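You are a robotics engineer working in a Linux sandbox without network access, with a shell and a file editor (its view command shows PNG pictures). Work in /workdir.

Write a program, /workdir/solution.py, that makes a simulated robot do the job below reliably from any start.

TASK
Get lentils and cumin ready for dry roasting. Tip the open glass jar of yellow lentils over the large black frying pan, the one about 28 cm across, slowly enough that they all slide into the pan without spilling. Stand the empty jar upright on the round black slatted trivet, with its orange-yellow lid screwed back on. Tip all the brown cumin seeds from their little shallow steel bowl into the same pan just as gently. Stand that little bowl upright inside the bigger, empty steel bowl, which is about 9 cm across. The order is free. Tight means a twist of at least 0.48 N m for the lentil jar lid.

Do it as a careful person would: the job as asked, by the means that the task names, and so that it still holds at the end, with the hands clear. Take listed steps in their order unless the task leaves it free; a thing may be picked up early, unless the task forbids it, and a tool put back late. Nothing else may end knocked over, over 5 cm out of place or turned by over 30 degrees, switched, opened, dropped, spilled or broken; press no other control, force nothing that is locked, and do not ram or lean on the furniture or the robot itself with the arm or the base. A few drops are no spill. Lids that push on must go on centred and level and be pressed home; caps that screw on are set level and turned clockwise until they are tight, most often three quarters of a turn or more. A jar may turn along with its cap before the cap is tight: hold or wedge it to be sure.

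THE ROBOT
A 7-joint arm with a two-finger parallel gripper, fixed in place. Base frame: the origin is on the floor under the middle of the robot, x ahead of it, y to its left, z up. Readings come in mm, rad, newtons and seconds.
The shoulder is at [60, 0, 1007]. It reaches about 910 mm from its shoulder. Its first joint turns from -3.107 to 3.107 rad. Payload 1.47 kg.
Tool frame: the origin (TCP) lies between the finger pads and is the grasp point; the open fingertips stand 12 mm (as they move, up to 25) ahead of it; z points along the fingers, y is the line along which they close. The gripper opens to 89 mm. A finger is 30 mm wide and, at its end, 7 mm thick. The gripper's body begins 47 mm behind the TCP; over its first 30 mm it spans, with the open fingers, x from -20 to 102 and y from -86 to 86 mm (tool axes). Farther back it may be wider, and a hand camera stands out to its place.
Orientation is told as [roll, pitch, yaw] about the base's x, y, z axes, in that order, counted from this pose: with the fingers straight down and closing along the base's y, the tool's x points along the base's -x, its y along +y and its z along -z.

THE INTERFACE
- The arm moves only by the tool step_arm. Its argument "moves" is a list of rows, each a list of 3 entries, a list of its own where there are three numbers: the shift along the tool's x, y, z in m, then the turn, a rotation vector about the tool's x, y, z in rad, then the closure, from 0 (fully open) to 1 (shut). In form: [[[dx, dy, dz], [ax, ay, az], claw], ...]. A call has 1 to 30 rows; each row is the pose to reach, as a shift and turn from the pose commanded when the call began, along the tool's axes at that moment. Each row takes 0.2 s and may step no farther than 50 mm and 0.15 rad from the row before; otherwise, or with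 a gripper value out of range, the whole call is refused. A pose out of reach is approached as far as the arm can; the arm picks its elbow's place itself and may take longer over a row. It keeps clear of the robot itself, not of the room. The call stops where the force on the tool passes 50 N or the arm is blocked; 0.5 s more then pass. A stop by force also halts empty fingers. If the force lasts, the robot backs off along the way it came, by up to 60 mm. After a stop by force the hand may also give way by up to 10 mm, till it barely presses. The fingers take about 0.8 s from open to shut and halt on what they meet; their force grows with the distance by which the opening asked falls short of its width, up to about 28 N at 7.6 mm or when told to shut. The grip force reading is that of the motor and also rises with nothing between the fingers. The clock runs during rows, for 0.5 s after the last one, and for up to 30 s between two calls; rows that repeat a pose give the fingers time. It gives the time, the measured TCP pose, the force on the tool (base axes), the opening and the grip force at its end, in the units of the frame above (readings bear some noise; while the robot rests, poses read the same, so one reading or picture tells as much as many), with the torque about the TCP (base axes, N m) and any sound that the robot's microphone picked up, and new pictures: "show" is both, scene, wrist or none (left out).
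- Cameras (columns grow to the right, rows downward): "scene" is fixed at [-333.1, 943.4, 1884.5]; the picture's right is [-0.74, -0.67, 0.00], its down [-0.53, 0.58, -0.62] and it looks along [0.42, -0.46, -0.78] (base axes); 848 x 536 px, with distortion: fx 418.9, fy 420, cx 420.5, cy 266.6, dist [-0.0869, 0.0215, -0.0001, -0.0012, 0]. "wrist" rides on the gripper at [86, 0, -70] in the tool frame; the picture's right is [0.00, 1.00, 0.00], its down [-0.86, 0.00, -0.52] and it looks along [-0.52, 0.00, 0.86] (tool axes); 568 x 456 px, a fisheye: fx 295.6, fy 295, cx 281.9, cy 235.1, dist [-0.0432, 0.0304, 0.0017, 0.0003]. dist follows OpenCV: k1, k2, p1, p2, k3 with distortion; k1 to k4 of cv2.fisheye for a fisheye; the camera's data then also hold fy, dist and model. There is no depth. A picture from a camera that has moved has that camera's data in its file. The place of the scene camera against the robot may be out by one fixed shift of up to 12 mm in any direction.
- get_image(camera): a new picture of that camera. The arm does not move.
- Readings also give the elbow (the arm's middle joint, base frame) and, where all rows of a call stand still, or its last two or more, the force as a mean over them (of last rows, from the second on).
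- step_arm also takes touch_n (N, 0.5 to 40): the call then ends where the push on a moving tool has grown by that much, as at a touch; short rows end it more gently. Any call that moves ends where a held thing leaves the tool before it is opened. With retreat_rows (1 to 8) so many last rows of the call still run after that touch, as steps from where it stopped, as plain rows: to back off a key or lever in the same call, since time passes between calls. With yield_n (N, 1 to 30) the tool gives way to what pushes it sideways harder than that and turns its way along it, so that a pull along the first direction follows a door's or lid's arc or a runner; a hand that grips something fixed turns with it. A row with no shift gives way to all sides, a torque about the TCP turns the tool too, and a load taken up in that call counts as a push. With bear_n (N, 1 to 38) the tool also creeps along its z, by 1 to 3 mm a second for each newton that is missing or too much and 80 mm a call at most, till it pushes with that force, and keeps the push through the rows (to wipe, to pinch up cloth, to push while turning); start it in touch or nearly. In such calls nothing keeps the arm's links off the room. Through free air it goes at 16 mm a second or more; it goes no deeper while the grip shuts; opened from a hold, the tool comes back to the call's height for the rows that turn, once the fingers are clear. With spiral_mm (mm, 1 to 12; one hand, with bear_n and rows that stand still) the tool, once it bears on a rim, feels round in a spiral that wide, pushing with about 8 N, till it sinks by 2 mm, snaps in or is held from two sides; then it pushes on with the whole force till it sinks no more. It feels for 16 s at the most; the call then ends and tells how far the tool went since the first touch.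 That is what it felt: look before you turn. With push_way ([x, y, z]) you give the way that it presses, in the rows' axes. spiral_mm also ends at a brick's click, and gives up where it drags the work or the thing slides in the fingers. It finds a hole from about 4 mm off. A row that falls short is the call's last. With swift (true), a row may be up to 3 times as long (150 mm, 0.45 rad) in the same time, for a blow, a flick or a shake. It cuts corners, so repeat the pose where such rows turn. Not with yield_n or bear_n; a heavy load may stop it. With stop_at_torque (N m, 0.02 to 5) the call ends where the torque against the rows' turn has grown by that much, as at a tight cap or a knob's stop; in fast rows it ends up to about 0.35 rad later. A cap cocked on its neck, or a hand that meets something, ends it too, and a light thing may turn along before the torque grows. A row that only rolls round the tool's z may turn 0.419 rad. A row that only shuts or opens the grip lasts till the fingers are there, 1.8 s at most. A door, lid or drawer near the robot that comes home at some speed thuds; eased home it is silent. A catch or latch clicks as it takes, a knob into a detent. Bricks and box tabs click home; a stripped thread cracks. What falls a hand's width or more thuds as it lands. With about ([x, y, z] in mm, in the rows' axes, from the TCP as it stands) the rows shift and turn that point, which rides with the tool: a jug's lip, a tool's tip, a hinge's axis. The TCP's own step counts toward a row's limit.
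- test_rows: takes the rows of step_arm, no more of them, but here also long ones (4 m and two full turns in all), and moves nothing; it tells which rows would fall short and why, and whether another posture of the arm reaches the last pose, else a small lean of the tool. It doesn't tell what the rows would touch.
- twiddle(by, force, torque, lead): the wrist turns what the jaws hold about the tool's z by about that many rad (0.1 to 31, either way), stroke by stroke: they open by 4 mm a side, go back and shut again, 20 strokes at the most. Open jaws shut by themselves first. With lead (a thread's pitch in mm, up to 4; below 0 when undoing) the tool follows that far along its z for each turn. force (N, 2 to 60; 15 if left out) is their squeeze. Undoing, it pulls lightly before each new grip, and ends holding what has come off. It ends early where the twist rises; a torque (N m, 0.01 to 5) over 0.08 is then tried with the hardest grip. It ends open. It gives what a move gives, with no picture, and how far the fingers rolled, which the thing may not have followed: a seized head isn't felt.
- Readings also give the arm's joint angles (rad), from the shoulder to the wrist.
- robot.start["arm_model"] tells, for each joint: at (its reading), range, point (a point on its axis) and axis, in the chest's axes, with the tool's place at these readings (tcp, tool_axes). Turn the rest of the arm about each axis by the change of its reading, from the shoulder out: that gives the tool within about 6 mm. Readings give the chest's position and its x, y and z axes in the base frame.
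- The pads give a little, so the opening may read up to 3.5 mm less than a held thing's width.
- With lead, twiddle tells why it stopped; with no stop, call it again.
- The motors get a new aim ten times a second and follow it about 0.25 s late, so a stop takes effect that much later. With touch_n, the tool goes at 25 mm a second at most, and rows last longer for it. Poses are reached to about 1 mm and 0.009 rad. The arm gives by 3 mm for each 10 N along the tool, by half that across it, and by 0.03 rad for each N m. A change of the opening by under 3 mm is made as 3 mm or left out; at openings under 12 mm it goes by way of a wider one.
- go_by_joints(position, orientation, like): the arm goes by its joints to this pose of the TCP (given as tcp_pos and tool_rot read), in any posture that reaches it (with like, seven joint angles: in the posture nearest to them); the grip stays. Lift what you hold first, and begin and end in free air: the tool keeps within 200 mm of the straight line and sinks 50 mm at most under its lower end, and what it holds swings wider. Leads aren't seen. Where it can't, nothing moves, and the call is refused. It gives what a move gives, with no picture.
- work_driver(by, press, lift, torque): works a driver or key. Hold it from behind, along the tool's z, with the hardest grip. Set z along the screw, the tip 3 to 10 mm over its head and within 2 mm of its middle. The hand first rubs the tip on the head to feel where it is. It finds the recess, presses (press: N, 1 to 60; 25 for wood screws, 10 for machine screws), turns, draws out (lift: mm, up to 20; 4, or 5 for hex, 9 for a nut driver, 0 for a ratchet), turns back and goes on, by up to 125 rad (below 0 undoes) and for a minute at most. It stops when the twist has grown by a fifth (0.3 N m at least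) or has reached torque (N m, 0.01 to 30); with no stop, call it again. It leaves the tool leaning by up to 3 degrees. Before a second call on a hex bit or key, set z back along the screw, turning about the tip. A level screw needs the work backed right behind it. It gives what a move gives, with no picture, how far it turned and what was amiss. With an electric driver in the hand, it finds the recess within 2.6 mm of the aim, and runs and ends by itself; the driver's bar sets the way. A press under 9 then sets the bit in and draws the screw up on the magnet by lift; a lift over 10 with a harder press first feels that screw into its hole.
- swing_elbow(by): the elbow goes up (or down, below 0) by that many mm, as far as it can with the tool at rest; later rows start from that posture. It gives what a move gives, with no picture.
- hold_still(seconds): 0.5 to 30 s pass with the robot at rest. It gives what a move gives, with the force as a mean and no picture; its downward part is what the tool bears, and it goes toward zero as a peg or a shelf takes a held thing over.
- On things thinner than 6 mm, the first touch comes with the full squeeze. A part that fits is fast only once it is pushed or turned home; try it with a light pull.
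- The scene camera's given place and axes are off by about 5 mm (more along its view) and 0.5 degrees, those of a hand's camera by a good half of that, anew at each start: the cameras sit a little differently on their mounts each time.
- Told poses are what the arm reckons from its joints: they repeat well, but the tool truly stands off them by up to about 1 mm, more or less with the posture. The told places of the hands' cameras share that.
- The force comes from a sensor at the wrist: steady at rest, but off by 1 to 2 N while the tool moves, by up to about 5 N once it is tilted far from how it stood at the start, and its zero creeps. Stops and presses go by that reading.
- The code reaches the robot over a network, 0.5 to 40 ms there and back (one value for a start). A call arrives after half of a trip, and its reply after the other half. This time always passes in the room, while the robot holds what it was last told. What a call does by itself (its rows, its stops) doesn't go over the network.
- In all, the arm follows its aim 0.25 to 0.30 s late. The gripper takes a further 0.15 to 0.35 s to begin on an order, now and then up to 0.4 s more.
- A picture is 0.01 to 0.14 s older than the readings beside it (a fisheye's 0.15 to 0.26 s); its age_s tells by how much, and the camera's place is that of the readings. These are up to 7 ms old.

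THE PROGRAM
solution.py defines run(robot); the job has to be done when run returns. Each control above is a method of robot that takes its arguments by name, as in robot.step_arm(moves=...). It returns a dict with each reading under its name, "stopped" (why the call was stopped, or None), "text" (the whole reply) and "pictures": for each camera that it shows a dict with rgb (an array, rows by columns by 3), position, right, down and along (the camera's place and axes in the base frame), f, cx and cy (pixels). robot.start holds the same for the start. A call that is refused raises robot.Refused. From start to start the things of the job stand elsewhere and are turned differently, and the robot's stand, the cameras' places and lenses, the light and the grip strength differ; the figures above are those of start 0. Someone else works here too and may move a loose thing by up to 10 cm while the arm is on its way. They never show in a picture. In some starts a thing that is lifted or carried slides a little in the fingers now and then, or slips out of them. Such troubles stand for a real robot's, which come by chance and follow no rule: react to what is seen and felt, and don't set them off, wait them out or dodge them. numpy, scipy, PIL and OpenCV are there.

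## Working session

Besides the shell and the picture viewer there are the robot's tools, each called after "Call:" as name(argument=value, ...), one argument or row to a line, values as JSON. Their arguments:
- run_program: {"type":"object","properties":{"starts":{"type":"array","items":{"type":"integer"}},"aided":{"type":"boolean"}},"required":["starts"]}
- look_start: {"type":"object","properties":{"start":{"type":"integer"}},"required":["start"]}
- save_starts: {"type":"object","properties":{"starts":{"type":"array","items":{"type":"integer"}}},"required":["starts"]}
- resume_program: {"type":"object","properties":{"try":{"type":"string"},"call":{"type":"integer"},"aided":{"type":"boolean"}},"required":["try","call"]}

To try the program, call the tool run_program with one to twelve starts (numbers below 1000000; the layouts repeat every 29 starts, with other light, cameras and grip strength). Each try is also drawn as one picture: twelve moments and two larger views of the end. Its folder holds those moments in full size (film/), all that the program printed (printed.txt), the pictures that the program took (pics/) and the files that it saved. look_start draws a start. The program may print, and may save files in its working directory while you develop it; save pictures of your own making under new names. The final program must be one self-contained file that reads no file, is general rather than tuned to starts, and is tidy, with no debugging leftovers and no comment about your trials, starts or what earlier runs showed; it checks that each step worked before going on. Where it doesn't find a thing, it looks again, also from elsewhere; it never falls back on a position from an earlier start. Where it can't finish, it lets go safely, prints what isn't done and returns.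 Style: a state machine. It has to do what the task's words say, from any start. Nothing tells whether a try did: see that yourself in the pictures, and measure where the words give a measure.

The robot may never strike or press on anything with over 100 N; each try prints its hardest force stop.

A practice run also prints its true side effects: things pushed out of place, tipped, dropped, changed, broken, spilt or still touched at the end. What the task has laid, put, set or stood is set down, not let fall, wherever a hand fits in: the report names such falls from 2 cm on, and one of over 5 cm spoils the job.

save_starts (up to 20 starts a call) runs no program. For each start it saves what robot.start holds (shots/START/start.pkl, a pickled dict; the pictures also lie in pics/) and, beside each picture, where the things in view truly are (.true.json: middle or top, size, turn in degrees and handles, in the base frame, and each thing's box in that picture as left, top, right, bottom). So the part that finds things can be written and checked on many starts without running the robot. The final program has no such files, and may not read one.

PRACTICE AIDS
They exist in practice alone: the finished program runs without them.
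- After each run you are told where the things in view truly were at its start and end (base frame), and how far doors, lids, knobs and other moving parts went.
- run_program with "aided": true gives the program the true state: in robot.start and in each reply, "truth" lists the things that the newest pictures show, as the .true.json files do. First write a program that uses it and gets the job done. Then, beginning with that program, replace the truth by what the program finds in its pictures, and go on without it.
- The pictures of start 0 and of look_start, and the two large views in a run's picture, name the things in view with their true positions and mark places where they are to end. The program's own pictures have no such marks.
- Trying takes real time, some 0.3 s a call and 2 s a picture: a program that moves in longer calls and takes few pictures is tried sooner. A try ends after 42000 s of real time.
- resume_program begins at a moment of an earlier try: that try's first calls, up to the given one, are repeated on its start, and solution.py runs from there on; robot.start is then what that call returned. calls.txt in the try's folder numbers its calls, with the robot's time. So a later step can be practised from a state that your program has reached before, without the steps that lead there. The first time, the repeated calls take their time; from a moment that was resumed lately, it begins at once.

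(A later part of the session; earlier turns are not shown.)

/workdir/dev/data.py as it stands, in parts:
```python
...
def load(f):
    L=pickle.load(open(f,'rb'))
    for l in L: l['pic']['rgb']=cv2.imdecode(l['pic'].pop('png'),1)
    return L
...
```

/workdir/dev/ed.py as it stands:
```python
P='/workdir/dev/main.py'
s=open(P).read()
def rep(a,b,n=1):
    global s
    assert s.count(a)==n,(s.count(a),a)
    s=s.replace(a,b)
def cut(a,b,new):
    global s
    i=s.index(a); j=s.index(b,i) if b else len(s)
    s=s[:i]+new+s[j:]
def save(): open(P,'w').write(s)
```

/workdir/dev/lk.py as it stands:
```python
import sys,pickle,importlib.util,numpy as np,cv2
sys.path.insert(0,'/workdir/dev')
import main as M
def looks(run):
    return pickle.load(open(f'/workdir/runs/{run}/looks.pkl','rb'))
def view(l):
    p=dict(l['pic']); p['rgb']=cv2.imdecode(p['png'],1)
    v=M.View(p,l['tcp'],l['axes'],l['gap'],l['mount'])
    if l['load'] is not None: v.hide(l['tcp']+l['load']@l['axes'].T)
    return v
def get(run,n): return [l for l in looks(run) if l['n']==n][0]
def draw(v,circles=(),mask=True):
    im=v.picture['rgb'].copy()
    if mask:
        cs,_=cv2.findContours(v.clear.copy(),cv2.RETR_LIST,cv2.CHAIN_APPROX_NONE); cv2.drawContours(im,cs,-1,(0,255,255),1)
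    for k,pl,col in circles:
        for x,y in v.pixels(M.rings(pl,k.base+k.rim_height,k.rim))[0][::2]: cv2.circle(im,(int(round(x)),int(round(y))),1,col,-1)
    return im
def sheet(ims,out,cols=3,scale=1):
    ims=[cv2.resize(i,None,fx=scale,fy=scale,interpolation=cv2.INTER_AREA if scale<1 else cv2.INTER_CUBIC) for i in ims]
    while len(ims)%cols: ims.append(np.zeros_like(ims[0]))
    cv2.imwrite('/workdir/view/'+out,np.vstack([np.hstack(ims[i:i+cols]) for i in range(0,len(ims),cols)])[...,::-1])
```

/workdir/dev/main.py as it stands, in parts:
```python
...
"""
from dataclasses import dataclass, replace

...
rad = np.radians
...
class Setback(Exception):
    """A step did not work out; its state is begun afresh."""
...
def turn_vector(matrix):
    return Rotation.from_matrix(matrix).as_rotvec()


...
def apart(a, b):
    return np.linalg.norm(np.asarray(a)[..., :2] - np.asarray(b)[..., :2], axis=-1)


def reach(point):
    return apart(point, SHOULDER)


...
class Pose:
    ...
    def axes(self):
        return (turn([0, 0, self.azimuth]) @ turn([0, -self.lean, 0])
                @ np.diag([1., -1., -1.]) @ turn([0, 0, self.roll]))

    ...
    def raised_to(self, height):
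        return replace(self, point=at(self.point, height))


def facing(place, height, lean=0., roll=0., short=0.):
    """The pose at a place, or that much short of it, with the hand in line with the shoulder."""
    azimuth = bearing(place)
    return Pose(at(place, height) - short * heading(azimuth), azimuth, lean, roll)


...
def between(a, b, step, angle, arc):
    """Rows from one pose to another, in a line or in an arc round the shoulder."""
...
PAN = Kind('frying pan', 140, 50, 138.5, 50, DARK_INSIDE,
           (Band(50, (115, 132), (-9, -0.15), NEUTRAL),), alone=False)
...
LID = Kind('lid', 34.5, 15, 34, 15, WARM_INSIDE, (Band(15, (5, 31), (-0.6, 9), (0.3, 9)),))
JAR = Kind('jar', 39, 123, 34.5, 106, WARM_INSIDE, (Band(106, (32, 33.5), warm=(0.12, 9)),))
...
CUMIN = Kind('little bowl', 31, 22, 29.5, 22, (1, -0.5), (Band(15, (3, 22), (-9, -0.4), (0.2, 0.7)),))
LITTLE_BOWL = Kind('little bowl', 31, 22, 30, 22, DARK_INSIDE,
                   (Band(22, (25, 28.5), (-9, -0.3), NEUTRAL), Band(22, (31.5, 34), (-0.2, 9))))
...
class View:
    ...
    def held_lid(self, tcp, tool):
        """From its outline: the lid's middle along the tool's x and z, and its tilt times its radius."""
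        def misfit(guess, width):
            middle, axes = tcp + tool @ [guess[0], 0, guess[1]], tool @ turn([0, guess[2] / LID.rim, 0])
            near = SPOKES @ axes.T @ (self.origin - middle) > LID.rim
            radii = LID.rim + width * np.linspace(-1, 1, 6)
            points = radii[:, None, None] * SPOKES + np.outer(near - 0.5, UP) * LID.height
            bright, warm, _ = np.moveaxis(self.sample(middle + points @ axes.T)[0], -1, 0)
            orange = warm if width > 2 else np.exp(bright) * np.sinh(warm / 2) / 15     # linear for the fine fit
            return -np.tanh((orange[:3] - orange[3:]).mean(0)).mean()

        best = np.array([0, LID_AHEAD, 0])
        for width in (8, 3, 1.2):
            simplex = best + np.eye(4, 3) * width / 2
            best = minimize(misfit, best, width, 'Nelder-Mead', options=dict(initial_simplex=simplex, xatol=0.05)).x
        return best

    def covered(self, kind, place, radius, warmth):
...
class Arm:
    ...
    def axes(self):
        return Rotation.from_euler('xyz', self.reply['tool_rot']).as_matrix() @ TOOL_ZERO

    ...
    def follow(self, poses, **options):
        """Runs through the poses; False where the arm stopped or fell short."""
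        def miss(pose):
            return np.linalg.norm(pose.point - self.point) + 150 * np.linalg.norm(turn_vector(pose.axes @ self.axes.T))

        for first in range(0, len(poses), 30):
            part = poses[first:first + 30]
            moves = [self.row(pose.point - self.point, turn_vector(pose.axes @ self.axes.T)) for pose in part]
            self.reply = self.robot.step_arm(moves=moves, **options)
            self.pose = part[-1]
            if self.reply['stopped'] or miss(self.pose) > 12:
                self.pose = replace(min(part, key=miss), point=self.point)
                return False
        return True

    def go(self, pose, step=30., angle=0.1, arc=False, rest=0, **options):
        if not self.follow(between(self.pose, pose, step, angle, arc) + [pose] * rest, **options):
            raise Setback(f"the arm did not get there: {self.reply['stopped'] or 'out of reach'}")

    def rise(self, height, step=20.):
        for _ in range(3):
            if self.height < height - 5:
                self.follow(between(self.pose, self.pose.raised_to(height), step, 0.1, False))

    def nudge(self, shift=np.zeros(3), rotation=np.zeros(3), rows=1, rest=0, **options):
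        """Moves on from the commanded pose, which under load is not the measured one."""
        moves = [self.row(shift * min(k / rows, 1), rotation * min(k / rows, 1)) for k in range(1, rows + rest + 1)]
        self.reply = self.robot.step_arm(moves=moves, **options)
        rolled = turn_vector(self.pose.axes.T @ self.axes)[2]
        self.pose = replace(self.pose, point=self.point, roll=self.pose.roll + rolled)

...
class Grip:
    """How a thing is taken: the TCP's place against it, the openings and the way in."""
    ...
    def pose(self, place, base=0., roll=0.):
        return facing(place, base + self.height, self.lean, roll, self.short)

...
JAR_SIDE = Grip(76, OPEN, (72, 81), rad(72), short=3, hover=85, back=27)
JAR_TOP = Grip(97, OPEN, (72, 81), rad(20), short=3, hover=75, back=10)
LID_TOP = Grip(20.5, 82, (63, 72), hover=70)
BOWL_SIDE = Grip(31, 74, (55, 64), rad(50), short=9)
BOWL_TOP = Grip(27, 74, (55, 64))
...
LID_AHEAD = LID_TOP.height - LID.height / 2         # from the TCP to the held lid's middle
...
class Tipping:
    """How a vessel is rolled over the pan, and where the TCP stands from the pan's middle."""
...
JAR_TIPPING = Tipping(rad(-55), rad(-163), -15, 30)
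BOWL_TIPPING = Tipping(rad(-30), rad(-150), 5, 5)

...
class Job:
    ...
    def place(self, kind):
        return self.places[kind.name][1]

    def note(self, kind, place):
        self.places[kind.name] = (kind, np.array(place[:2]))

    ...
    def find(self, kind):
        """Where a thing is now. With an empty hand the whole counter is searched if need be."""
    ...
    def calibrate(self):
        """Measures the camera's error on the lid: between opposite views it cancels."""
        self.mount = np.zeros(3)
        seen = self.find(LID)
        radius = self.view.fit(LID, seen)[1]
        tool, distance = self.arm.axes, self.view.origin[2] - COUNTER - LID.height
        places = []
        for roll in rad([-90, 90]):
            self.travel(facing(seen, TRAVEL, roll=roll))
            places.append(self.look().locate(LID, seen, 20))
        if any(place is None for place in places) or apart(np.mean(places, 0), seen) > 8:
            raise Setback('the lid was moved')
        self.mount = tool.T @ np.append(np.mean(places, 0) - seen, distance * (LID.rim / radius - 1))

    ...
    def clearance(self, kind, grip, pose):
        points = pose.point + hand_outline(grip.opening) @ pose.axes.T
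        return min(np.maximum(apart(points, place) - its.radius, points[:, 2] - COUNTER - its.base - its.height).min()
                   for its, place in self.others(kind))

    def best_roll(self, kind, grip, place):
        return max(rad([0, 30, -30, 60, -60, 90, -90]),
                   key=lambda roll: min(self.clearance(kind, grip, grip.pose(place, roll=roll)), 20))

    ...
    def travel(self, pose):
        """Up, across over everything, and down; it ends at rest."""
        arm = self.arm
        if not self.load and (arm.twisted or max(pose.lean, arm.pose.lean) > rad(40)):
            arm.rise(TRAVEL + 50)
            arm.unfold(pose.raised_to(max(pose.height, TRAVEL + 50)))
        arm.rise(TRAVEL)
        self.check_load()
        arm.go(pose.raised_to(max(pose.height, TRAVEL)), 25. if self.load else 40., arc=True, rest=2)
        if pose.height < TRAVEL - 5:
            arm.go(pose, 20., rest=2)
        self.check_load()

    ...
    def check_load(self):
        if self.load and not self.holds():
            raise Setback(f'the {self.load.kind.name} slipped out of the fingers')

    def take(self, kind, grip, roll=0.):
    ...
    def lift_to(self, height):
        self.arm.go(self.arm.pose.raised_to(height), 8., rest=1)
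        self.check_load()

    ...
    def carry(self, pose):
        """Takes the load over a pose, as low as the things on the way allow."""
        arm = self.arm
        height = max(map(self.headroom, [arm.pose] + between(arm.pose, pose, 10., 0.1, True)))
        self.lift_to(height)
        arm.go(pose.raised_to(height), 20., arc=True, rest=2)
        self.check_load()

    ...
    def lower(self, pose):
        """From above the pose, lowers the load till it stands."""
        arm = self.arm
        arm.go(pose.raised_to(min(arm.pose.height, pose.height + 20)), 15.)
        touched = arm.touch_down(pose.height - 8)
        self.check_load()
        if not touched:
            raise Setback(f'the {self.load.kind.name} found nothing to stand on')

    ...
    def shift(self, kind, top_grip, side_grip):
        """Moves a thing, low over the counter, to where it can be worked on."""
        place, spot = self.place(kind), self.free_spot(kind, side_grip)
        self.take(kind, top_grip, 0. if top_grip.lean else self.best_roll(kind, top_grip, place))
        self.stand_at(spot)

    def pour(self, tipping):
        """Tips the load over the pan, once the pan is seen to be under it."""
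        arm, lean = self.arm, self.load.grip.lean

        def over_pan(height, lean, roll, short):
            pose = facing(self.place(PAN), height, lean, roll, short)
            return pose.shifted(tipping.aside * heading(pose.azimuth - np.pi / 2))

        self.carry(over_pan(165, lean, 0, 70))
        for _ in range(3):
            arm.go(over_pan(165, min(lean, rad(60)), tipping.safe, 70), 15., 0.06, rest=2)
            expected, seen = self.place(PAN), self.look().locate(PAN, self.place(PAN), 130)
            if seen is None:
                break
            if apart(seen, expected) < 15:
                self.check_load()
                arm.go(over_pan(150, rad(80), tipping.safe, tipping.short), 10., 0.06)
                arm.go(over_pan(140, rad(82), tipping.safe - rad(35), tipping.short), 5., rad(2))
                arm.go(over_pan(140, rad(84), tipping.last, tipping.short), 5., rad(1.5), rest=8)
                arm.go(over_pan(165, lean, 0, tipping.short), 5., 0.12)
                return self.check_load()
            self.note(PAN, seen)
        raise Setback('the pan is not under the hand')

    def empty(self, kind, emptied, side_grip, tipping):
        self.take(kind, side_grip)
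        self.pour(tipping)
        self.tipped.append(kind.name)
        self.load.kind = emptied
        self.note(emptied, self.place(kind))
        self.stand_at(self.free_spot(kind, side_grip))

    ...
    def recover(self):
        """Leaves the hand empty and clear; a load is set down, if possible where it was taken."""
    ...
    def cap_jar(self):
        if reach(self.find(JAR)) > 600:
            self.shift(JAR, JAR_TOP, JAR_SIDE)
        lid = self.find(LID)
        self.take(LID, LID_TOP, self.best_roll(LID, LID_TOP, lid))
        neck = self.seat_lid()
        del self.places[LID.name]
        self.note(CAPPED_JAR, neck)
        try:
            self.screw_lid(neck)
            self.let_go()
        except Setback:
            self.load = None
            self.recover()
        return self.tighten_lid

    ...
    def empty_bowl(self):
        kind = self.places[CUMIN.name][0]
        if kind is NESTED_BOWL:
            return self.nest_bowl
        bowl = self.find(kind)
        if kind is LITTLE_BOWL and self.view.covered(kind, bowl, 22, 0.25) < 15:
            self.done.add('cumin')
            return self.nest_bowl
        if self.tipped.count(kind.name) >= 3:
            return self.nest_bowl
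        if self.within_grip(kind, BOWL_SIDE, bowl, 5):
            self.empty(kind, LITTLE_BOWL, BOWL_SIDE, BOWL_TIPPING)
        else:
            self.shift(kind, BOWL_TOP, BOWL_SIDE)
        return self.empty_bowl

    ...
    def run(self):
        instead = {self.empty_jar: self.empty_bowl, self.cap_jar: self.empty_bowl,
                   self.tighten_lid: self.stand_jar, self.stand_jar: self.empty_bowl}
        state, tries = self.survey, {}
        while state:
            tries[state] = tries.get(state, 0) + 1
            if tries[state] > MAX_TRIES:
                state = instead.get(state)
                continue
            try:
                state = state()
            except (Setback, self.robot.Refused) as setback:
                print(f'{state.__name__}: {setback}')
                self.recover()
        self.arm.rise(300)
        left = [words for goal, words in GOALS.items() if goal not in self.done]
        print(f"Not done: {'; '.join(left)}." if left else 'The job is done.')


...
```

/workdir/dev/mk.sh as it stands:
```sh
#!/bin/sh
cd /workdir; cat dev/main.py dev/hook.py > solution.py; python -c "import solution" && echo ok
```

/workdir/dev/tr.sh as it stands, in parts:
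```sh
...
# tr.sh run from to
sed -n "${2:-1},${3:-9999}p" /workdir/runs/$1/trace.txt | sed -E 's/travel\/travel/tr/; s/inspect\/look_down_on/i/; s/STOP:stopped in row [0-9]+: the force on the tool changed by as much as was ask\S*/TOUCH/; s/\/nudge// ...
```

View /workdir/view/a.png

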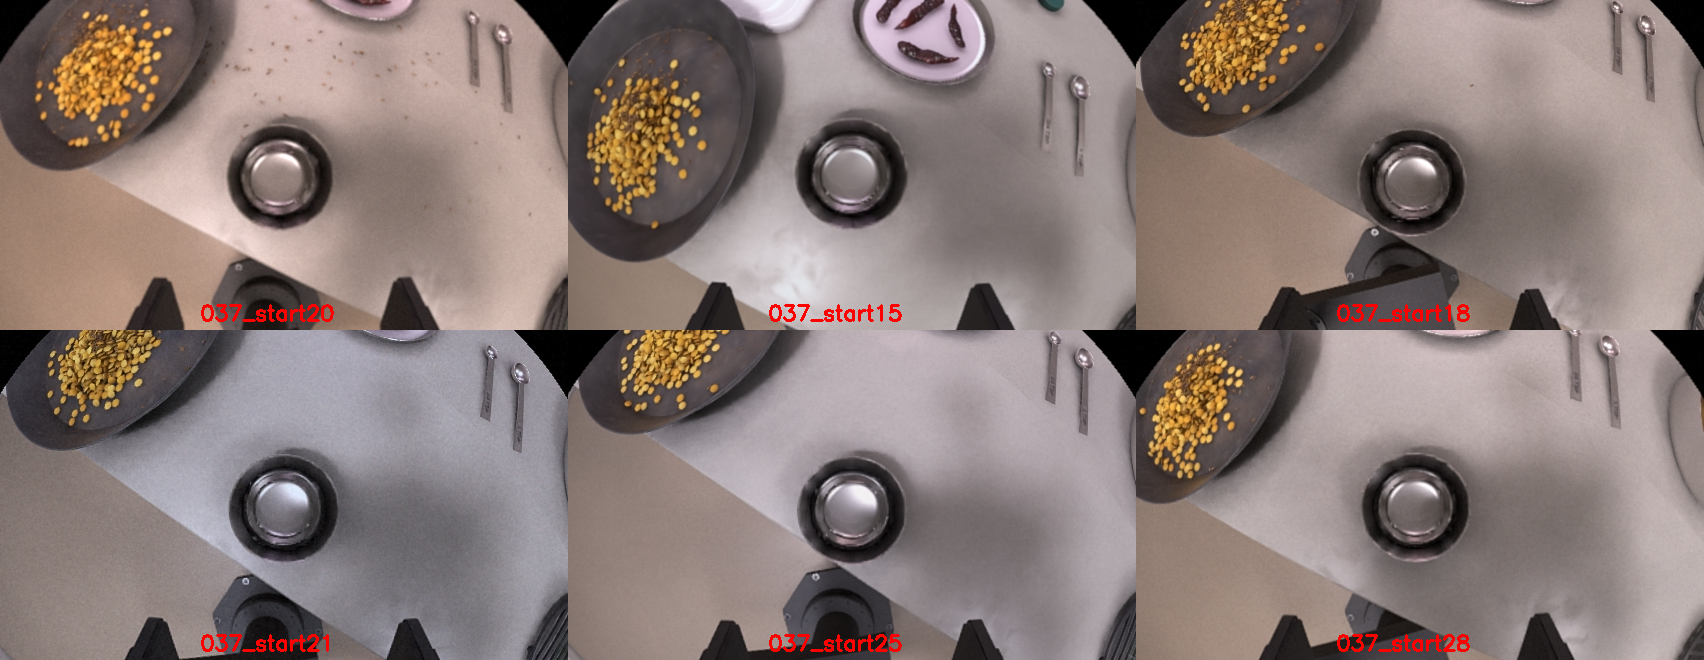

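```bash
cd /workdir && for r in runs/03[67]_start*; do grep "nest_bowl/take/nudge\|nest_bowl/lift" $r/trace.txt | grep -o " g[0-9.]*" | tr -d '\n'; echo -n ";"; done; echo; cat > /tmp/e.py <<'E'
import sys; sys.path.insert(0,'/workdir/dev')
import ed
from ed import rep,cut,save
rep('''def facing(place, height''','''def bent(pose):
    """A side pose made flat enough to keep the wrist bent: loaded and straight, the arm shakes."""
    return replace(pose, lean=max(pose.lean, rad(47 + pose.height / 8))) if pose.lean > rad(40) else pose


def facing(place, height''')
rep('BOWL_SIDE = Grip(31, 74, (55, 64), rad(50), short=9)','BOWL_SIDE = Grip(31, 74, (55, 64), rad(52), short=9)')
rep('BOWL_TIPPING = Tipping(rad(-30)','BOWL_TIPPING = Tipping(rad(-20)')
# lid fit
rep('''        best = np.array([0, LID_AHEAD, 0])
        for width in (8, 3, 1.2):
            simplex = best + np.eye(4, 3) * width / 2
            best = minimize(misfit, best, width, 'Nelder-Mead', options=dict(initial_simplex=simplex, xatol=0.05)).x
        return best
''','''        def refine(guess):
            for width in (8, 3, 1.2):
                options = dict(initial_simplex=guess + np.eye(4, 3) * width / 2, xatol=0.05)
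                guess = minimize(misfit, guess, width, 'Nelder-Mead', options=options).x
            return guess

        return min((refine(np.array([0, LID_AHEAD + by, 0])) for by in (0, -10)), key=lambda fit: misfit(fit, 1.2))
''')
# arm
rep('''            part = poses[first:first + 30]
''','''            part = poses[first:first + 30]
            askew = turn_vector(part[0].axes @ self.axes.T)
            if np.linalg.norm(askew) > 0.14:
                self.nudge(rotation=askew, rows=int(np.linalg.norm(askew) / 0.1) + 1)
''')
rep('''        if not self.follow(between(self.pose, pose, step, angle, arc) + [pose] * rest, **options):
            raise Setback(f"the arm did not get there: {self.reply['stopped'] or 'out of reach'}")
''','''        for _ in range(3):
            if self.follow(between(self.pose, pose, step, angle, arc) + [pose] * rest, **options):
                return
            why = self.reply['stopped'] or 'out of reach'
            if 'body' not in why:
                break
            self.reply = self.robot.swing_elbow(by=100)     # up and away from the robot's body
        raise Setback(f'the arm did not get there: {why}')
''')
rep('for roll in rad([-90, 90]):','for roll in rad([-90, 90]):')
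rep('''        return max(rad([0, 30, -30, 60, -60, 90, -90]),
''','''        return max(rad(sorted(range(-150, 151, 30), key=abs)),
''')
rep('''        self.arm.go(self.arm.pose.raised_to(height), 8., rest=1)
''','''        self.arm.go(bent(self.arm.pose.raised_to(height)), 8., 0.04, rest=1)
''')
rep('''        arm.go(pose.raised_to(height), 20., arc=True, rest=2)
''','''        arm.go(bent(pose.raised_to(height)), 20., arc=True, rest=2)
''')
rep('''        arm.go(pose.raised_to(min(arm.pose.height, pose.height + 20)), 15.)
''','''        arm.go(bent(pose.raised_to(min(arm.pose.height, pose.height + 20))), 15.)
''')
rep('''            pose = facing(self.place(PAN), height, lean, roll, short)
''','''            pose = bent(facing(self.place(PAN), height, lean, roll, short))
''')
rep('''        self.carry(over_pan(165, lean, 0, 70))
''','''        self.carry(over_pan(0, lean, 0, 70))
''')
rep('over_pan(165, min(lean, rad(60)), tipping.safe, 70)','over_pan(165, rad(60), tipping.safe, 70)')
# the vessel counts as tipped from the moment the tipping begins
rep('def pour(self, tipping):','def pour(self, tipping, emptied):')
rep('''                self.check_load()
                arm.go(over_pan(150''','''                self.check_load()
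                self.tipped.append(emptied.name)
                self.load.kind = emptied
                self.note(emptied, self.load.taken_from)
                arm.go(over_pan(150''')
rep('''        self.pour(tipping)
        self.tipped.append(kind.name)
        self.load.kind = emptied
        self.note(emptied, self.place(kind))
''','''        self.pour(tipping, emptied)
''')
rep('''        if reach(self.find(JAR)) > 600:
            self.shift(JAR, JAR_TOP, JAR_SIDE)
        lid = self.find(LID)
        self.take(LID, LID_TOP, self.best_roll(LID, LID_TOP, lid))
''','''        jar, lid = self.find(JAR), self.find(LID)
        roll = self.best_roll(LID, LID_TOP, lid)
        crowded = apart(jar, lid) < 115 and self.clearance(LID, LID_TOP, LID_TOP.pose(lid, roll=roll)) < 8
        if crowded or reach(jar) > 600:
            self.shift(JAR, JAR_TOP, JAR_SIDE)
            return self.cap_jar
        self.take(LID, LID_TOP, roll)
''')
rep('''        bowl = self.find(kind)
        if kind is LITTLE_BOWL and self.view''','''        self.note(CUMIN if kind is LITTLE_BOWL else LITTLE_BOWL, self.place(kind))     # the look to try next
        bowl = self.find(kind)
        if kind.name in self.tipped and kind is LITTLE_BOWL and self.view''')
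rep('''                print(f'{state.__name__}: {setback}')
                self.recover()
        self.arm.rise(300)
''','''                print(f'{state.__name__}: {setback}')
                with suppress(self.robot.Refused):
                    self.recover()
        with suppress(self.robot.Refused):
            self.arm.rise(300)
''')
rep('from dataclasses import','from contextlib import suppress\nfrom dataclasses import')
save()
E
python /tmp/e.py; sh dev/mk.sh; sed -n '/def empty_bowl/,/def nest_bowl/p' dev/main.py
```

```text
 g40.0 g40.0; g40.3 g40.3; g40.0 g40.0 g40.0 g40.0; g39.7 g39.7; g40.0 g40.0; g40.3 g40.3; g40.3 g40.3; g40.4 g40.4; g40.3 g40.3;;; g40.5 g40.5; g40.7 g40.5 g40.5 g40.5; g40.0 g40.0;;;; g40.0 g39.5;; g40.3 g40.3;
ok
    def empty_bowl(self):
        kind = self.places[CUMIN.name][0]
        if kind is NESTED_BOWL:
            return self.nest_bowl
        self.note(CUMIN if kind is LITTLE_BOWL else LITTLE_BOWL, self.place(kind))     # the look to try next
        bowl = self.find(kind)
        if kind.name in self.tipped and kind is LITTLE_BOWL and self.view.covered(kind, bowl, 22, 0.25) < 15:
            self.done.add('cumin')
            return self.nest_bowl
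        if self.tipped.count(kind.name) >= 3:
            return self.nest_bowl
        if self.within_grip(kind, BOWL_SIDE, bowl, 5):
            self.empty(kind, LITTLE_BOWL, BOWL_SIDE, BOWL_TIPPING)
        else:
            self.shift(kind, BOWL_TOP, BOWL_SIDE)
        return self.empty_bowl

    def nest_bowl(self):
```

Call:
run_program(
  starts=[16,17,20,22,23,24,26,19,27,3],
  aided=true,
)

```text
start 16: the program ran to its end; ended at 415 s after 215 calls; force stops 2, the hardest at 55 N; side effects: none; picture: runs/042_start16/film.png
truly, at the start (base frame, mm): lentil jar middle [444.0, 468.0, 976.0], turned -126.0 degrees; frying pan middle [44.0, 734.0, 958.0], turned 135.0 degrees; trivet middle [692.0, 68.0, 924.0], turned 159.0 degrees; cumin bowl middle [336.0, 540.0, 926.0], turned 38.0 degrees; steel serving bowl middle [265.0, 415.0, 935.0], turned -46.0 degrees
truly, at the end (base frame, mm): lentil jar middle [692.0, 67.0, 994.0], turned 138.0 degrees; frying pan middle [44.0, 734.0, 958.0], turned 135.0 degrees; trivet middle [692.0, 68.0, 924.0], turned 159.0 degrees; cumin bowl middle [265.0, 415.0, 930.0], turned 41.0 degrees; steel serving bowl middle [265.0, 415.0, 935.0], turned -46.0 degrees; lentil jar lid middle [692.0, 67.0, 1052.0], turned -158.0 degrees; salt cup middle [741.0, 371.0, 937.0], turned -45.0 degrees; garam masala cup middle [685.0, 401.0, 937.0], turned -45.0 degrees
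truly, parts that move: front right knob turns from 0 (shut) to 180 (open) degrees: 0 at the start, 0 to 0 on the way, 0 at the end; front right coil turns from 0 (shut) to 100 (open) degrees: -0 at the start, -0 to -0 on the way, -0 at the end; back right knob turns from 0 (shut) to 180 (open) degrees: 0 at the start, 0 to 0 on the way, 0 at the end; back left knob turns from 0 (shut) to 180 (open) degrees: 0 at the start, 0 to 0 on the way, 0 at the end
The lid took 0.62 N m.
The job is done.

start 17: the program ran to its end; ended at 409 s after 217 calls; force stops 0; side effects: none; picture: runs/042_start17/film.png
truly, at the start (base frame, mm): lentil jar middle [450.0, 353.0, 976.0], turned 67.0 degrees; frying pan middle [-27.0, 734.0, 958.0], turned 135.0 degrees; trivet middle [642.0, 119.0, 924.0], turned 0.0 degrees; cumin bowl middle [306.0, 500.0, 926.0], turned 55.0 degrees; steel serving bowl middle [149.0, 459.0, 935.0], turned -22.0 degrees; lentil jar lid middle [297.0, 368.0, 922.0], turned -45.0 degrees
truly, at the end (base frame, mm): lentil jar middle [642.0, 119.0, 994.0], turned -18.0 degrees; frying pan middle [-27.0, 734.0, 958.0], turned 135.0 degrees; trivet middle [642.0, 119.0, 924.0], turned 0.0 degrees; cumin bowl middle [149.0, 459.0, 930.0], turned 68.0 degrees; steel serving bowl middle [149.0, 459.0, 935.0], turned -22.0 degrees; lentil jar lid middle [642.0, 119.0, 1052.0], turned -72.0 degrees; salt cup middle [671.0, 371.0, 937.0], turned -45.0 degrees; garam masala cup middle [614.0, 401.0, 937.0], turned -45.0 degrees; turmeric cup middle [725.0, 405.0, 937.0], turned -45.0 degrees; spare spice cup middle [668.0, 435.0, 937.0], turned -45.0 degrees; round spice box middle [668.0, 435.0, 943.0], turned -45.0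 degrees
truly, parts that move: top right drawer unit pan drawer slides from 0 (shut) to 475 (open) mm: 0 at the start, 0 to 0 on the way, 0 at the end; front right knob turns from 0 (shut) to 180 (open) degrees: 0 at the start, 0 to 0 on the way, 0 at the end; front right coil turns from 0 (shut) to 100 (open) degrees: -0 at the start, -0 to -0 on the way, -0 at the end; back right knob turns from 0 (shut) to 180 (open) degrees: 0 at the start, 0 to 0 on the way, 0 at the end; back left knob turns from 0 (shut) to 180 (open) degrees: 0 at the start, 0 to 0 on the way, 0 at the end
The lid took 0.62 N m.
The job is done.

start 20: the program ran to its end; ended at 488 s after 270 calls; force stops 0; side effects: none; picture: runs/042_start20/film.png
truly, at the start (base frame, mm): lentil jar middle [479.0, 399.0, 976.0], turned -55.0 degrees; frying pan middle [8.0, 769.0, 958.0], turned 135.0 degrees; trivet middle [617.0, 162.0, 924.0], turned -100.0 degrees; cumin bowl middle [341.0, 538.0, 926.0], turned 157.0 degrees; steel serving bowl middle [213.0, 499.0, 935.0], turned -5.0 degrees
truly, at the end (base frame, mm): lentil jar middle [617.0, 162.0, 994.0], turned -149.0 degrees; frying pan middle [8.0, 769.0, 958.0], turned 135.0 degrees; trivet middle [617.0, 162.0, 924.0], turned -100.0 degrees; cumin bowl middle [212.0, 499.0, 930.0], turned 179.0 degrees; steel serving bowl middle [213.0, 499.0, 935.0], turned -5.0 degrees; lentil jar lid middle [617.0, 162.0, 1052.0], turned -101.0 degrees; salt cup middle [706.0, 407.0, 937.0], turned -45.0 degrees; garam masala cup middle [649.0, 436.0, 937.0], turned -45.0 degrees
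truly, parts that move: top right drawer unit pan drawer slides from 0 (shut) to 475 (open) mm: 0 at the start, 0 to 0 on the way, 0 at the end; front right knob turns from 0 (shut) to 180 (open) degrees: 0 at the start, 0 to 0 on the way, 0 at the end; front right coil turns from 0 (shut) to 100 (open) degrees: -0 at the start, -0 to -0 on the way, -0 at the end; back right knob turns from 0 (shut) to 180 (open) degrees: 0 at the start, 0 to 0 on the way, 0 at the end; back left knob turns from 0 (shut) to 180 (open) degrees: 0 at the start, 0 to 0 on the way, 0 at the end
The lid took 0.62 N m.
stand_jar: the jar slipped out of the fingers
nest_bowl: the little bowl does not hang on the fingers
The job is done.

start 22: the program ran to its end; ended at 409 s after 211 calls; force stops 0; side effects: none; picture: runs/042_start22/film.png
truly, at the start (base frame, mm): lentil jar middle [446.0, 246.0, 976.0], turned 133.0 degrees; frying pan middle [8.0, 699.0, 958.0], turned 135.0 degrees; trivet middle [722.0, 17.0, 924.0], turned 87.0 degrees; cumin bowl middle [339.0, 479.0, 926.0], turned -137.0 degrees; steel serving bowl middle [211.0, 381.0, 935.0], turned 46.0 degrees; lentil jar lid middle [332.0, 332.0, 922.0], turned -45.0 degrees
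truly, at the end (base frame, mm): lentil jar middle [723.0, 17.0, 994.0], turned 49.0 degrees; frying pan middle [8.0, 699.0, 958.0], turned 135.0 degrees; trivet middle [722.0, 17.0, 924.0], turned 87.0 degrees; lentil jar lid middle [723.0, 17.0, 1052.0], turned -105.0 degrees; salt cup middle [706.0, 336.0, 937.0], turned -45.0 degrees; garam masala cup middle [649.0, 366.0, 937.0], turned -45.0 degrees
truly, parts that move: top right drawer unit pan drawer slides from 0 (shut) to 475 (open) mm: 0 at the start, 0 to 0 on the way, 0 at the end; front right knob turns from 0 (shut) to 180 (open) degrees: 0 at the start, 0 to 0 on the way, 0 at the end; front right coil turns from 0 (shut) to 100 (open) degrees: -0 at the start, -0 to -0 on the way, -0 at the end; back right knob turns from 0 (shut) to 180 (open) degrees: 0 at the start, 0 to 0 on the way, 0 at the end; back left knob turns from 0 (shut) to 180 (open) degrees: 0 at the start, 0 to 0 on the way, 0 at the end
The lid took 0.62 N m.
The job is done.

start 23: the program ran to its end; ended at 480 s after 263 calls; force stops 0; side effects: none; picture: runs/042_start23/film.png
truly, at the start (base frame, mm): lentil jar middle [333.0, 257.0, 976.0], turned -17.0 degrees; frying pan middle [-27.0, 734.0, 958.0], turned 135.0 degrees; trivet middle [558.0, 159.0, 924.0], turned -141.0 degrees; cumin bowl middle [377.0, 435.0, 926.0], turned -133.0 degrees; steel serving bowl middle [201.0, 530.0, 935.0], turned 179.0 degrees; lentil jar lid middle [297.0, 368.0, 922.0], turned -45.0 degrees
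truly, at the end (base frame, mm): lentil jar middle [558.0, 159.0, 994.0], turned -97.0 degrees; frying pan middle [-27.0, 734.0, 958.0], turned 135.0 degrees; trivet middle [558.0, 159.0, 924.0], turned -141.0 degrees; cumin bowl middle [200.0, 531.0, 930.0], turned -116.0 degrees; steel serving bowl middle [201.0, 530.0, 935.0], turned 179.0 degrees; lentil jar lid middle [558.0, 159.0, 1052.0], turned -157.0 degrees; garam masala cup middle [614.0, 401.0, 937.0], turned -45.0 degrees; salt cup middle [671.0, 371.0, 937.0], turned -45.0 degrees; spare spice cup middle [668.0, 435.0, 937.0], turned -45.0 degrees; round spice box middle [668.0, 435.0, 943.0], turned -45.0 degrees; ground coriander cup middle [612.0, 465.0, 937.0], turned -45.0 degrees; turmeric cup middle [725.0, 405.0, 937.0], turned -45.0 degrees
truly, parts that move: top right drawer unit pan drawer slides from 0 (shut) to 475 (open) mm: 0 at the start, 0 to 0 on the way, 0 at the end; front right knob turns from 0 (shut) to 180 (open) degrees: 0 at the start, 0 to 0 on the way, 0 at the end; front right coil turns from 0 (shut) to 100 (open) degrees: -0 at the start, -0 to -0 on the way, -0 at the end; back right knob turns from 0 (shut) to 180 (open) degrees: 0 at the start, 0 to 0 on the way, 0 at the end; back left knob turns from 0 (shut) to 180 (open) degrees: 0 at the start, 0 to 0 on the way, 0 at the end
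The lid took 0.62 N m.
nest_bowl: the little bowl does not hang on the fingers
The job is done.

start 24: the program ran to its end; ended at 437 s after 229 calls; force stops 0; side effects: none; picture: runs/042_start24/film.png
truly, at the start (base frame, mm): lentil jar middle [460.0, 352.0, 976.0], turned 47.0 degrees; frying pan middle [8.0, 699.0, 958.0], turned 135.0 degrees; trivet middle [609.0, 100.0, 924.0], turned 148.0 degrees; cumin bowl middle [380.0, 460.0, 926.0], turned -152.0 degrees; steel serving bowl middle [235.0, 499.0, 935.0], turned 160.0 degrees; lentil jar lid middle [332.0, 332.0, 922.0], turned -45.0 degrees
truly, at the end (base frame, mm): lentil jar middle [608.0, 100.0, 994.0], turned -14.0 degrees; frying pan middle [8.0, 699.0, 958.0], turned 135.0 degrees; trivet middle [609.0, 100.0, 924.0], turned 148.0 degrees; cumin bowl middle [236.0, 498.0, 930.0], turned -124.0 degrees; steel serving bowl middle [235.0, 499.0, 935.0], turned 160.0 degrees; lentil jar lid middle [608.0, 100.0, 1052.0], turned -120.0 degrees; salt cup middle [706.0, 336.0, 937.0], turned -45.0 degrees; garam masala cup middle [649.0, 366.0, 937.0], turned -45.0 degrees; spare spice cup middle [703.0, 400.0, 937.0], turned -45.0 degrees; round spice box middle [703.0, 400.0, 943.0], turned -45.0 degrees; turmeric cup middle [760.0, 370.0, 937.0], turned -45.0 degrees
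truly, parts that move: top right drawer unit pan drawer slides from 0 (shut) to 475 (open) mm: 0 at the start, 0 to 0 on the way, 0 at the end; front right knob turns from 0 (shut) to 180 (open) degrees: 0 at the start, 0 to 0 on the way, 0 at the end; front right coil turns from 0 (shut) to 100 (open) degrees: -0 at the start, -0 to -0 on the way, -0 at the end; back right knob turns from 0 (shut) to 180 (open) degrees: 0 at the start, 0 to 0 on the way, 0 at the end; back left knob turns from 0 (shut) to 180 (open) degrees: 0 at the start, 0 to 0 on the way, 0 at the end
empty_jar: the arm did not get there: stopped in row 10: the held thing left the tool; the commanded pose is now the measured one
The lid took 0.62 N m.
The job is done.

start 26: the program ran to its end; ended at 440 s after 233 calls; force stops 0; side effects: none; picture: runs/042_start26/film.png
truly, at the start (base frame, mm): lentil jar middle [404.0, 390.0, 976.0], turned -109.0 degrees; frying pan middle [-62.0, 769.0, 958.0], turned 135.0 degrees; trivet middle [629.0, 64.0, 924.0], turned -28.0 degrees; cumin bowl middle [311.0, 499.0, 926.0], turned 53.0 degrees; steel serving bowl middle [102.0, 488.0, 935.0], turned 96.0 degrees; lentil jar lid middle [262.0, 403.0, 922.0], turned -45.0 degrees
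truly, at the end (base frame, mm): lentil jar middle [630.0, 64.0, 994.0], turned 143.0 degrees; frying pan middle [-62.0, 769.0, 958.0], turned 135.0 degrees; trivet middle [629.0, 64.0, 924.0], turned -28.0 degrees; cumin bowl middle [103.0, 488.0, 930.0], turned 70.0 degrees; steel serving bowl middle [102.0, 488.0, 935.0], turned 96.0 degrees; lentil jar lid middle [630.0, 64.0, 1052.0], turned 152.0 degrees
truly, parts that move: top right drawer unit pan drawer slides from 0 (shut) to 475 (open) mm: 0 at the start, 0 to 0 on the way, 0 at the end; front right knob turns from 0 (shut) to 180 (open) degrees: 0 at the start, 0 to 0 on the way, 0 at the end; front right coil turns from 0 (shut) to 100 (open) degrees: -0 at the start, -0 to -0 on the way, -0 at the end; back right knob turns from 0 (shut) to 180 (open) degrees: 0 at the start, 0 to 0 on the way, 0 at the end; back left knob turns from 0 (shut) to 180 (open) degrees: 0 at the start, 0 to 0 on the way, 0 at the end
The lid took 0.62 N m.
The job is done.

start 19: the program ran to its end; ended at 550 s after 317 calls; force stops 12, the hardest at 59 N; side effects: none; picture: runs/042_start19/film.png
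truly, at the start (base frame, mm): lentil jar middle [398.0, -69.0, 976.0], turned -175.0 degrees; frying pan middle [450.0, 538.0, 958.0], turned 90.0 degrees; trivet middle [458.0, -403.0, 924.0], turned -103.0 degrees; cumin bowl middle [552.0, 86.0, 926.0], turned 53.0 degrees; steel serving bowl middle [432.0, 240.0, 935.0], turned 99.0 degrees; lentil jar lid middle [420.0, 50.0, 922.0], turned -90.0 degrees
truly, at the end (base frame, mm): lentil jar middle [459.0, -403.0, 994.0], turned 36.0 degrees; frying pan middle [450.0, 538.0, 958.0], turned 90.0 degrees; trivet middle [458.0, -403.0, 924.0], turned -103.0 degrees; cumin bowl middle [433.0, 241.0, 930.0], turned 78.0 degrees; steel serving bowl middle [432.0, 240.0, 935.0], turned 99.0 degrees; lentil jar lid middle [459.0, -403.0, 1052.0], turned 119.0 degrees; salt cup middle [686.0, -212.0, 937.0], turned -90.0 degrees; garam masala cup middle [668.0, -151.0, 937.0], turned -90.0 degrees
truly, parts that move: top right drawer unit pan drawer slides from 0 (shut) to 475 (open) mm: 0 at the start, 0 to 0 on the way, 0 at the end; front right knob turns from 0 (shut) to 180 (open) degrees: 0 at the start, 0 to 0 on the way, 0 at the end; front right coil turns from 0 (shut) to 100 (open) degrees: -0 at the start, -0 to -0 on the way, -0 at the end; back right knob turns from 0 (shut) to 180 (open) degrees: 0 at the start, 0 to 0 on the way, 0 at the end; back left knob turns from 0 (shut) to 180 (open) degrees: 0 at the start, 0 to 0 on the way, 0 at the end
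The lid took 0.56 N m.
stand_jar: the arm did not get there: stopped in row 6: the held thing left the tool; the commanded pose is now the measured one
The job is done.

start 27: the program ran to its end; ended at 420 s after 213 calls; force stops 1, the hardest at 55 N; side effects: none; picture: runs/042_start27/film.png
truly, at the start (base frame, mm): lentil jar middle [378.0, 474.0, 976.0], turned -54.0 degrees; frying pan middle [-62.0, 769.0, 958.0], turned 135.0 degrees; trivet middle [636.0, 94.0, 924.0], turned 57.0 degrees; cumin bowl middle [230.0, 586.0, 926.0], turned 44.0 degrees; steel serving bowl middle [111.0, 483.0, 935.0], turned -142.0 degrees; lentil jar lid middle [262.0, 403.0, 922.0], turned -45.0 degrees
truly, at the end (base frame, mm): lentil jar middle [636.0, 94.0, 994.0], turned -155.0 degrees; frying pan middle [-62.0, 769.0, 958.0], turned 135.0 degrees; trivet middle [636.0, 94.0, 924.0], turned 57.0 degrees; cumin bowl middle [110.0, 482.0, 930.0], turned 53.0 degrees; steel serving bowl middle [111.0, 483.0, 935.0], turned -142.0 degrees; lentil jar lid middle [636.0, 94.0, 1052.0], turned -170.0 degrees; salt cup middle [635.0, 406.0, 937.0], turned -45.0 degrees; garam masala cup middle [579.0, 436.0, 937.0], turned -45.0 degrees
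truly, parts that move: top right drawer unit pan drawer slides from 0 (shut) to 475 (open) mm: 0 at the start, 0 to 0 on the way, 0 at the end; front right knob turns from 0 (shut) to 180 (open) degrees: 0 at the start, 0 to 0 on the way, 0 at the end; front right coil turns from 0 (shut) to 100 (open) degrees: -0 at the start, -0 to -0 on the way, -0 at the end; back right knob turns from 0 (shut) to 180 (open) degrees: 0 at the start, 0 to 0 on the way, 0 at the end; back left knob turns from 0 (shut) to 180 (open) degrees: 0 at the start, 0 to 0 on the way, 0 at the end
The lid took 0.62 N m.
The job is done.

start 3: the program ran to its end; ended at 450 s after 239 calls; force stops 1, the hardest at 50 N; side effects: none; picture: runs/042_start3/film.png
truly, at the start (base frame, mm): lentil jar middle [377.0, 359.0, 976.0], turned -60.0 degrees; frying pan middle [-62.0, 698.0, 958.0], turned 135.0 degrees; trivet middle [597.0, 99.0, 924.0], turned -107.0 degrees; cumin bowl middle [228.0, 534.0, 926.0], turned 49.0 degrees; steel serving bowl middle [120.0, 419.0, 935.0], turned 73.0 degrees; lentil jar lid middle [261.0, 332.0, 922.0], turned -45.0 degrees
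truly, at the end (base frame, mm): lentil jar middle [598.0, 98.0, 994.0], turned -148.0 degrees; frying pan middle [-62.0, 698.0, 958.0], turned 135.0 degrees; trivet middle [597.0, 99.0, 924.0], turned -107.0 degrees; cumin bowl middle [120.0, 418.0, 930.0], turned 65.0 degrees; steel serving bowl middle [120.0, 419.0, 935.0], turned 73.0 degrees; lentil jar lid middle [598.0, 98.0, 1052.0], turned -164.0 degrees; salt cup middle [635.0, 336.0, 937.0], turned -45.0 degrees; garam masala cup middle [579.0, 366.0, 937.0], turned -45.0 degrees; turmeric cup middle [689.0, 370.0, 937.0], turned -45.0 degrees; spare spice cup middle [633.0, 400.0, 937.0], turned -45.0 degrees; round spice box middle [633.0, 400.0, 943.0], turned -45.0 degrees; ground coriander cup middle [576.0, 430.0, 937.0], turned -45.0 degrees
truly, parts that move: top right drawer unit pan drawer slides from 0 (shut) to 475 (open) mm: 0 at the start, 0 to 0 on the way, 0 at the end; front right knob turns from 0 (shut) to 180 (open) degrees: 0 at the start, 0 to 0 on the way, 0 at the end; front right coil turns from 0 (shut) to 100 (open) degrees: -0 at the start, -0 to -0 on the way, -0 at the end; back right knob turns from 0 (shut) to 180 (open) degrees: 0 at the start, 0 to 0 on the way, 0 at the end; back left knob turns from 0 (shut) to 180 (open) degrees: 0 at the start, 0 to 0 on the way, 0 at the end
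empty_jar: the arm did not get there: stopped in row 10: the held thing left the tool; the commanded pose is now the measured one
The lid took 0.62 N m.
The job is done.
```

```bash
cd /workdir && cat > dev/fin.py <<'E'
# fin.py PREFIX : sheet of the last look at the steel bowl / pan for each start of a run
import sys,glob; sys.path.insert(0,'/workdir/dev')
from lk import *
ims=[]
for d in sorted(glob.glob(f'/workdir/runs/{sys.argv[1]}_start*/looks.pkl')):
    run=d.split('/')[-2]; L=looks(run)
    l=([l for l in L if l['tag'].startswith('nest_bowl/stands_on/inspect')] or L)[-1]
    im=cv2.imdecode(l['pic']['png'],1)[:290].copy(); cv2.putText(im,run,(200,280),0,0.7,(255,0,0),2); ims.append(im)
sheet(ims,'a.png',3,0.9)
E
python dev/fin.py 042; python dev/ev.py 042 | cut -c1-200 | grep -v "lid touches [12]$" | grep -v "bear_down"; f(){ sed -E 's/travel\/travel/tr/; s/, /,/g; s/inspect\/look_down_on/i/; s/q\[[^]]*\] //; s/STOP:stopped in row [0-9]+: the force on the tool changed by as much as was ask\S*/TOUCH/; s/\/nudge//; s/; the commanded[^|]*//' | cut -c1-${1:-190}; }; for s in 20 19 24 3; do echo == $s; n=$(grep -n " recover" runs/042_start$s/trace.txt | head -1 | cut -d: -f1); sed -n "$((n-2)),$((n+4))p" runs/042_start$s/trace.txt | f; done
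```

```text
  150 tighten_lid/press_and_twist/nudge stopped in row 12: the force on the tool passed its limit at 59 N (the
  164 tighten_lid/press_and_twist/nudge stopped in row 17: the force on the tool passed its limit at 56 N (the
  179 tighten_lid/press_and_twist/nudge stopped in row 9: the force on the tool passed its limit at 56 N (the 
  194 tighten_lid/press_and_twist/nudge stopped in row 3: the force on the tool passed its limit at 58 N (the 
  221 SLIP stand_jar/stand_on/carry/lift_to/go h130 jar [524, -47, 980] y75 t0; lid [524, -47, 1037] y159 t0
  205 MOVE cumin [371 446]->[389 496] in nest_bowl/take/go dist 84->24
  40 SLIP empty_jar/empty/pour/carry/lift_to/go h140 jar [464, 349, 978] y50 t4
042_start26 lid touches 4
  40 SLIP empty_jar/empty/pour/carry/lift_to/go h142 jar [386, 352, 981] y-62 t13
== 20
130 264s stand_jar/take [469.3,388.5,1012.5] F[-0.5,0.5,0.0] T0.01 g75.6   | 
131 266s stand_jar/stand_on/carry/lift_to/go [469.4,388.0,1045.2] F[-0.5,-0.1,0.0] T-0.02 g68.7   | jar [471,392,977] y-121 t0; lid [471,393,1034] y-73 t1
132 267s recover/touch_down [469.4,388.0,1045.2] F[-0.6,-0.1,0.0] T-0.02 g68.7   | 
133 268s recover/touch_down [469.4,387.9,1045.2] F[-0.5,-0.1,0.1] T-0.01 g68.7 TOUCH  | 
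134 270s recover/touch_down [469.6,388.2,1045.2] F[-1.4,-0.7,1.9] T-0.02 g68.7   | 
135 271s recover/set_gap [469.6,388.4,1044.2] F[-0.4,-0.0,0.6] T-0.02 g88.8   | 
136 272s recover/rise [469.6,388.7,1089.6] F[-0.1,-0.2,-0.3] T0.01 g88.8   | 
== 19
220 383s stand_jar/take [522.3,-47.4,1012.0] F[0.2,0.9,0.3] T-0.06 g76.8  ['stops so far: 12,the hardest at 59 N'] | 
221 384s stand_jar/stand_on/carry/lift_to/go [522.6,-48.0,1045.0] F[0.1,0.6,-2.7] T-0.05 g68.8 STOP:stopped in row 6: the held thing left the tool| jar [524,-47,980] y75 t0; lid [524,-47,103
222 386s recover/touch_down [522.7,-47.9,1043.8] F[0.1,0.7,-2.9] T-0.06 g68.8  ['stops so far: 12,the hardest at 59 N'] | 
223 387s recover/touch_down [522.6,-48.0,1041.8] F[-0.5,0.9,-0.1] T-0.06 g68.8 TOUCH ['stops so far: 12,the hardest at 59 N'] | jar [524,-47,977] y75 t0; lid [524,-47,1034] y158 t0
224 388s recover/touch_down [522.4,-48.0,1041.7] F[-0.9,0.9,2.0] T-0.07 g68.8  ['stops so far: 12,the hardest at 59 N'] | 
225 389s recover/set_gap [522.6,-48.2,1040.5] F[0.0,0.7,0.9] T-0.05 g88.4  ['stops so far: 12,the hardest at 59 N'] | 
226 391s recover/rise [522.2,-47.9,1090.8] F[0.1,0.8,0.0] T-0.06 g88.4  ['stops so far: 12,the hardest at 59 N'] | 
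== 24
39 73s empty_jar/empty/take [457.5,349.1,991.3] F[0.2,0.8,0.2] T0.05 g77.2   | 
40 76s empty_jar/empty/pour/carry/lift_to/go [458.1,348.9,1055.3] F[-0.2,1.8,-0.1] T0.0 g45.9 STOP:stopped in row 10: the held thing left the tool| jar [464,349,978] y50 t4
41 77s recover/touch_down [457.6,349.6,1056.8] F[-1.1,2.0,2.0] T0.07 g9.6   | jar [470,342,981] y52 t12
42 78s recover/touch_down [457.7,349.7,1056.7] F[-1.3,2.3,1.2] T0.0 g9.2 TOUCH  | 
43 79s recover/touch_down [457.5,349.1,1056.8] F[-1.6,2.4,2.0] T0.06 g9.2   | 
44 81s recover/set_gap [457.7,348.9,1055.4] F[-0.2,1.2,0.0] T0.04 g88.8   | jar [464,350,976] y52 t0
45 82s recover/rise [458.0,348.6,1090.4] F[0.3,0.7,-0.3] T0.04 g88.8   | 
== 3
39 73s empty_jar/empty/take [374.9,355.8,991.0] F[-0.1,-0.4,-0.4] T0.02 g76.0   | 
40 76s empty_jar/empty/pour/carry/lift_to/go [374.4,356.8,1057.2] F[-0.7,1.1,0.2] T0.03 g9.5 STOP:stopped in row 10: the held thing left the tool| jar [386,352,981] y-62 t13
41 78s recover/set_gap [374.4,356.4,1057.6] F[-0.1,0.3,-0.5] T0.02 g88.9   | jar [375,362,977] y-62 t0
42 80s recover/rise [374.8,356.2,1089.6] F[0.0,0.0,-0.4] T-0.01 g88.9   | 
43 80s recover/set_gap [374.8,356.3,1089.8] F[0.1,-0.0,-0.5] T0.02 g88.9   | 
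44 82s empty_jar/find/i/travel/rise [374.4,356.2,1139.9] F[-0.2,-0.2,0.0] T-0.01 g88.9   | 
45 84s empty_jar/find/i/travel/unfold [339.4,315.4,1139.8] F[-0.1,0.2,-0.1] T-0.03 g88.9   | 
```

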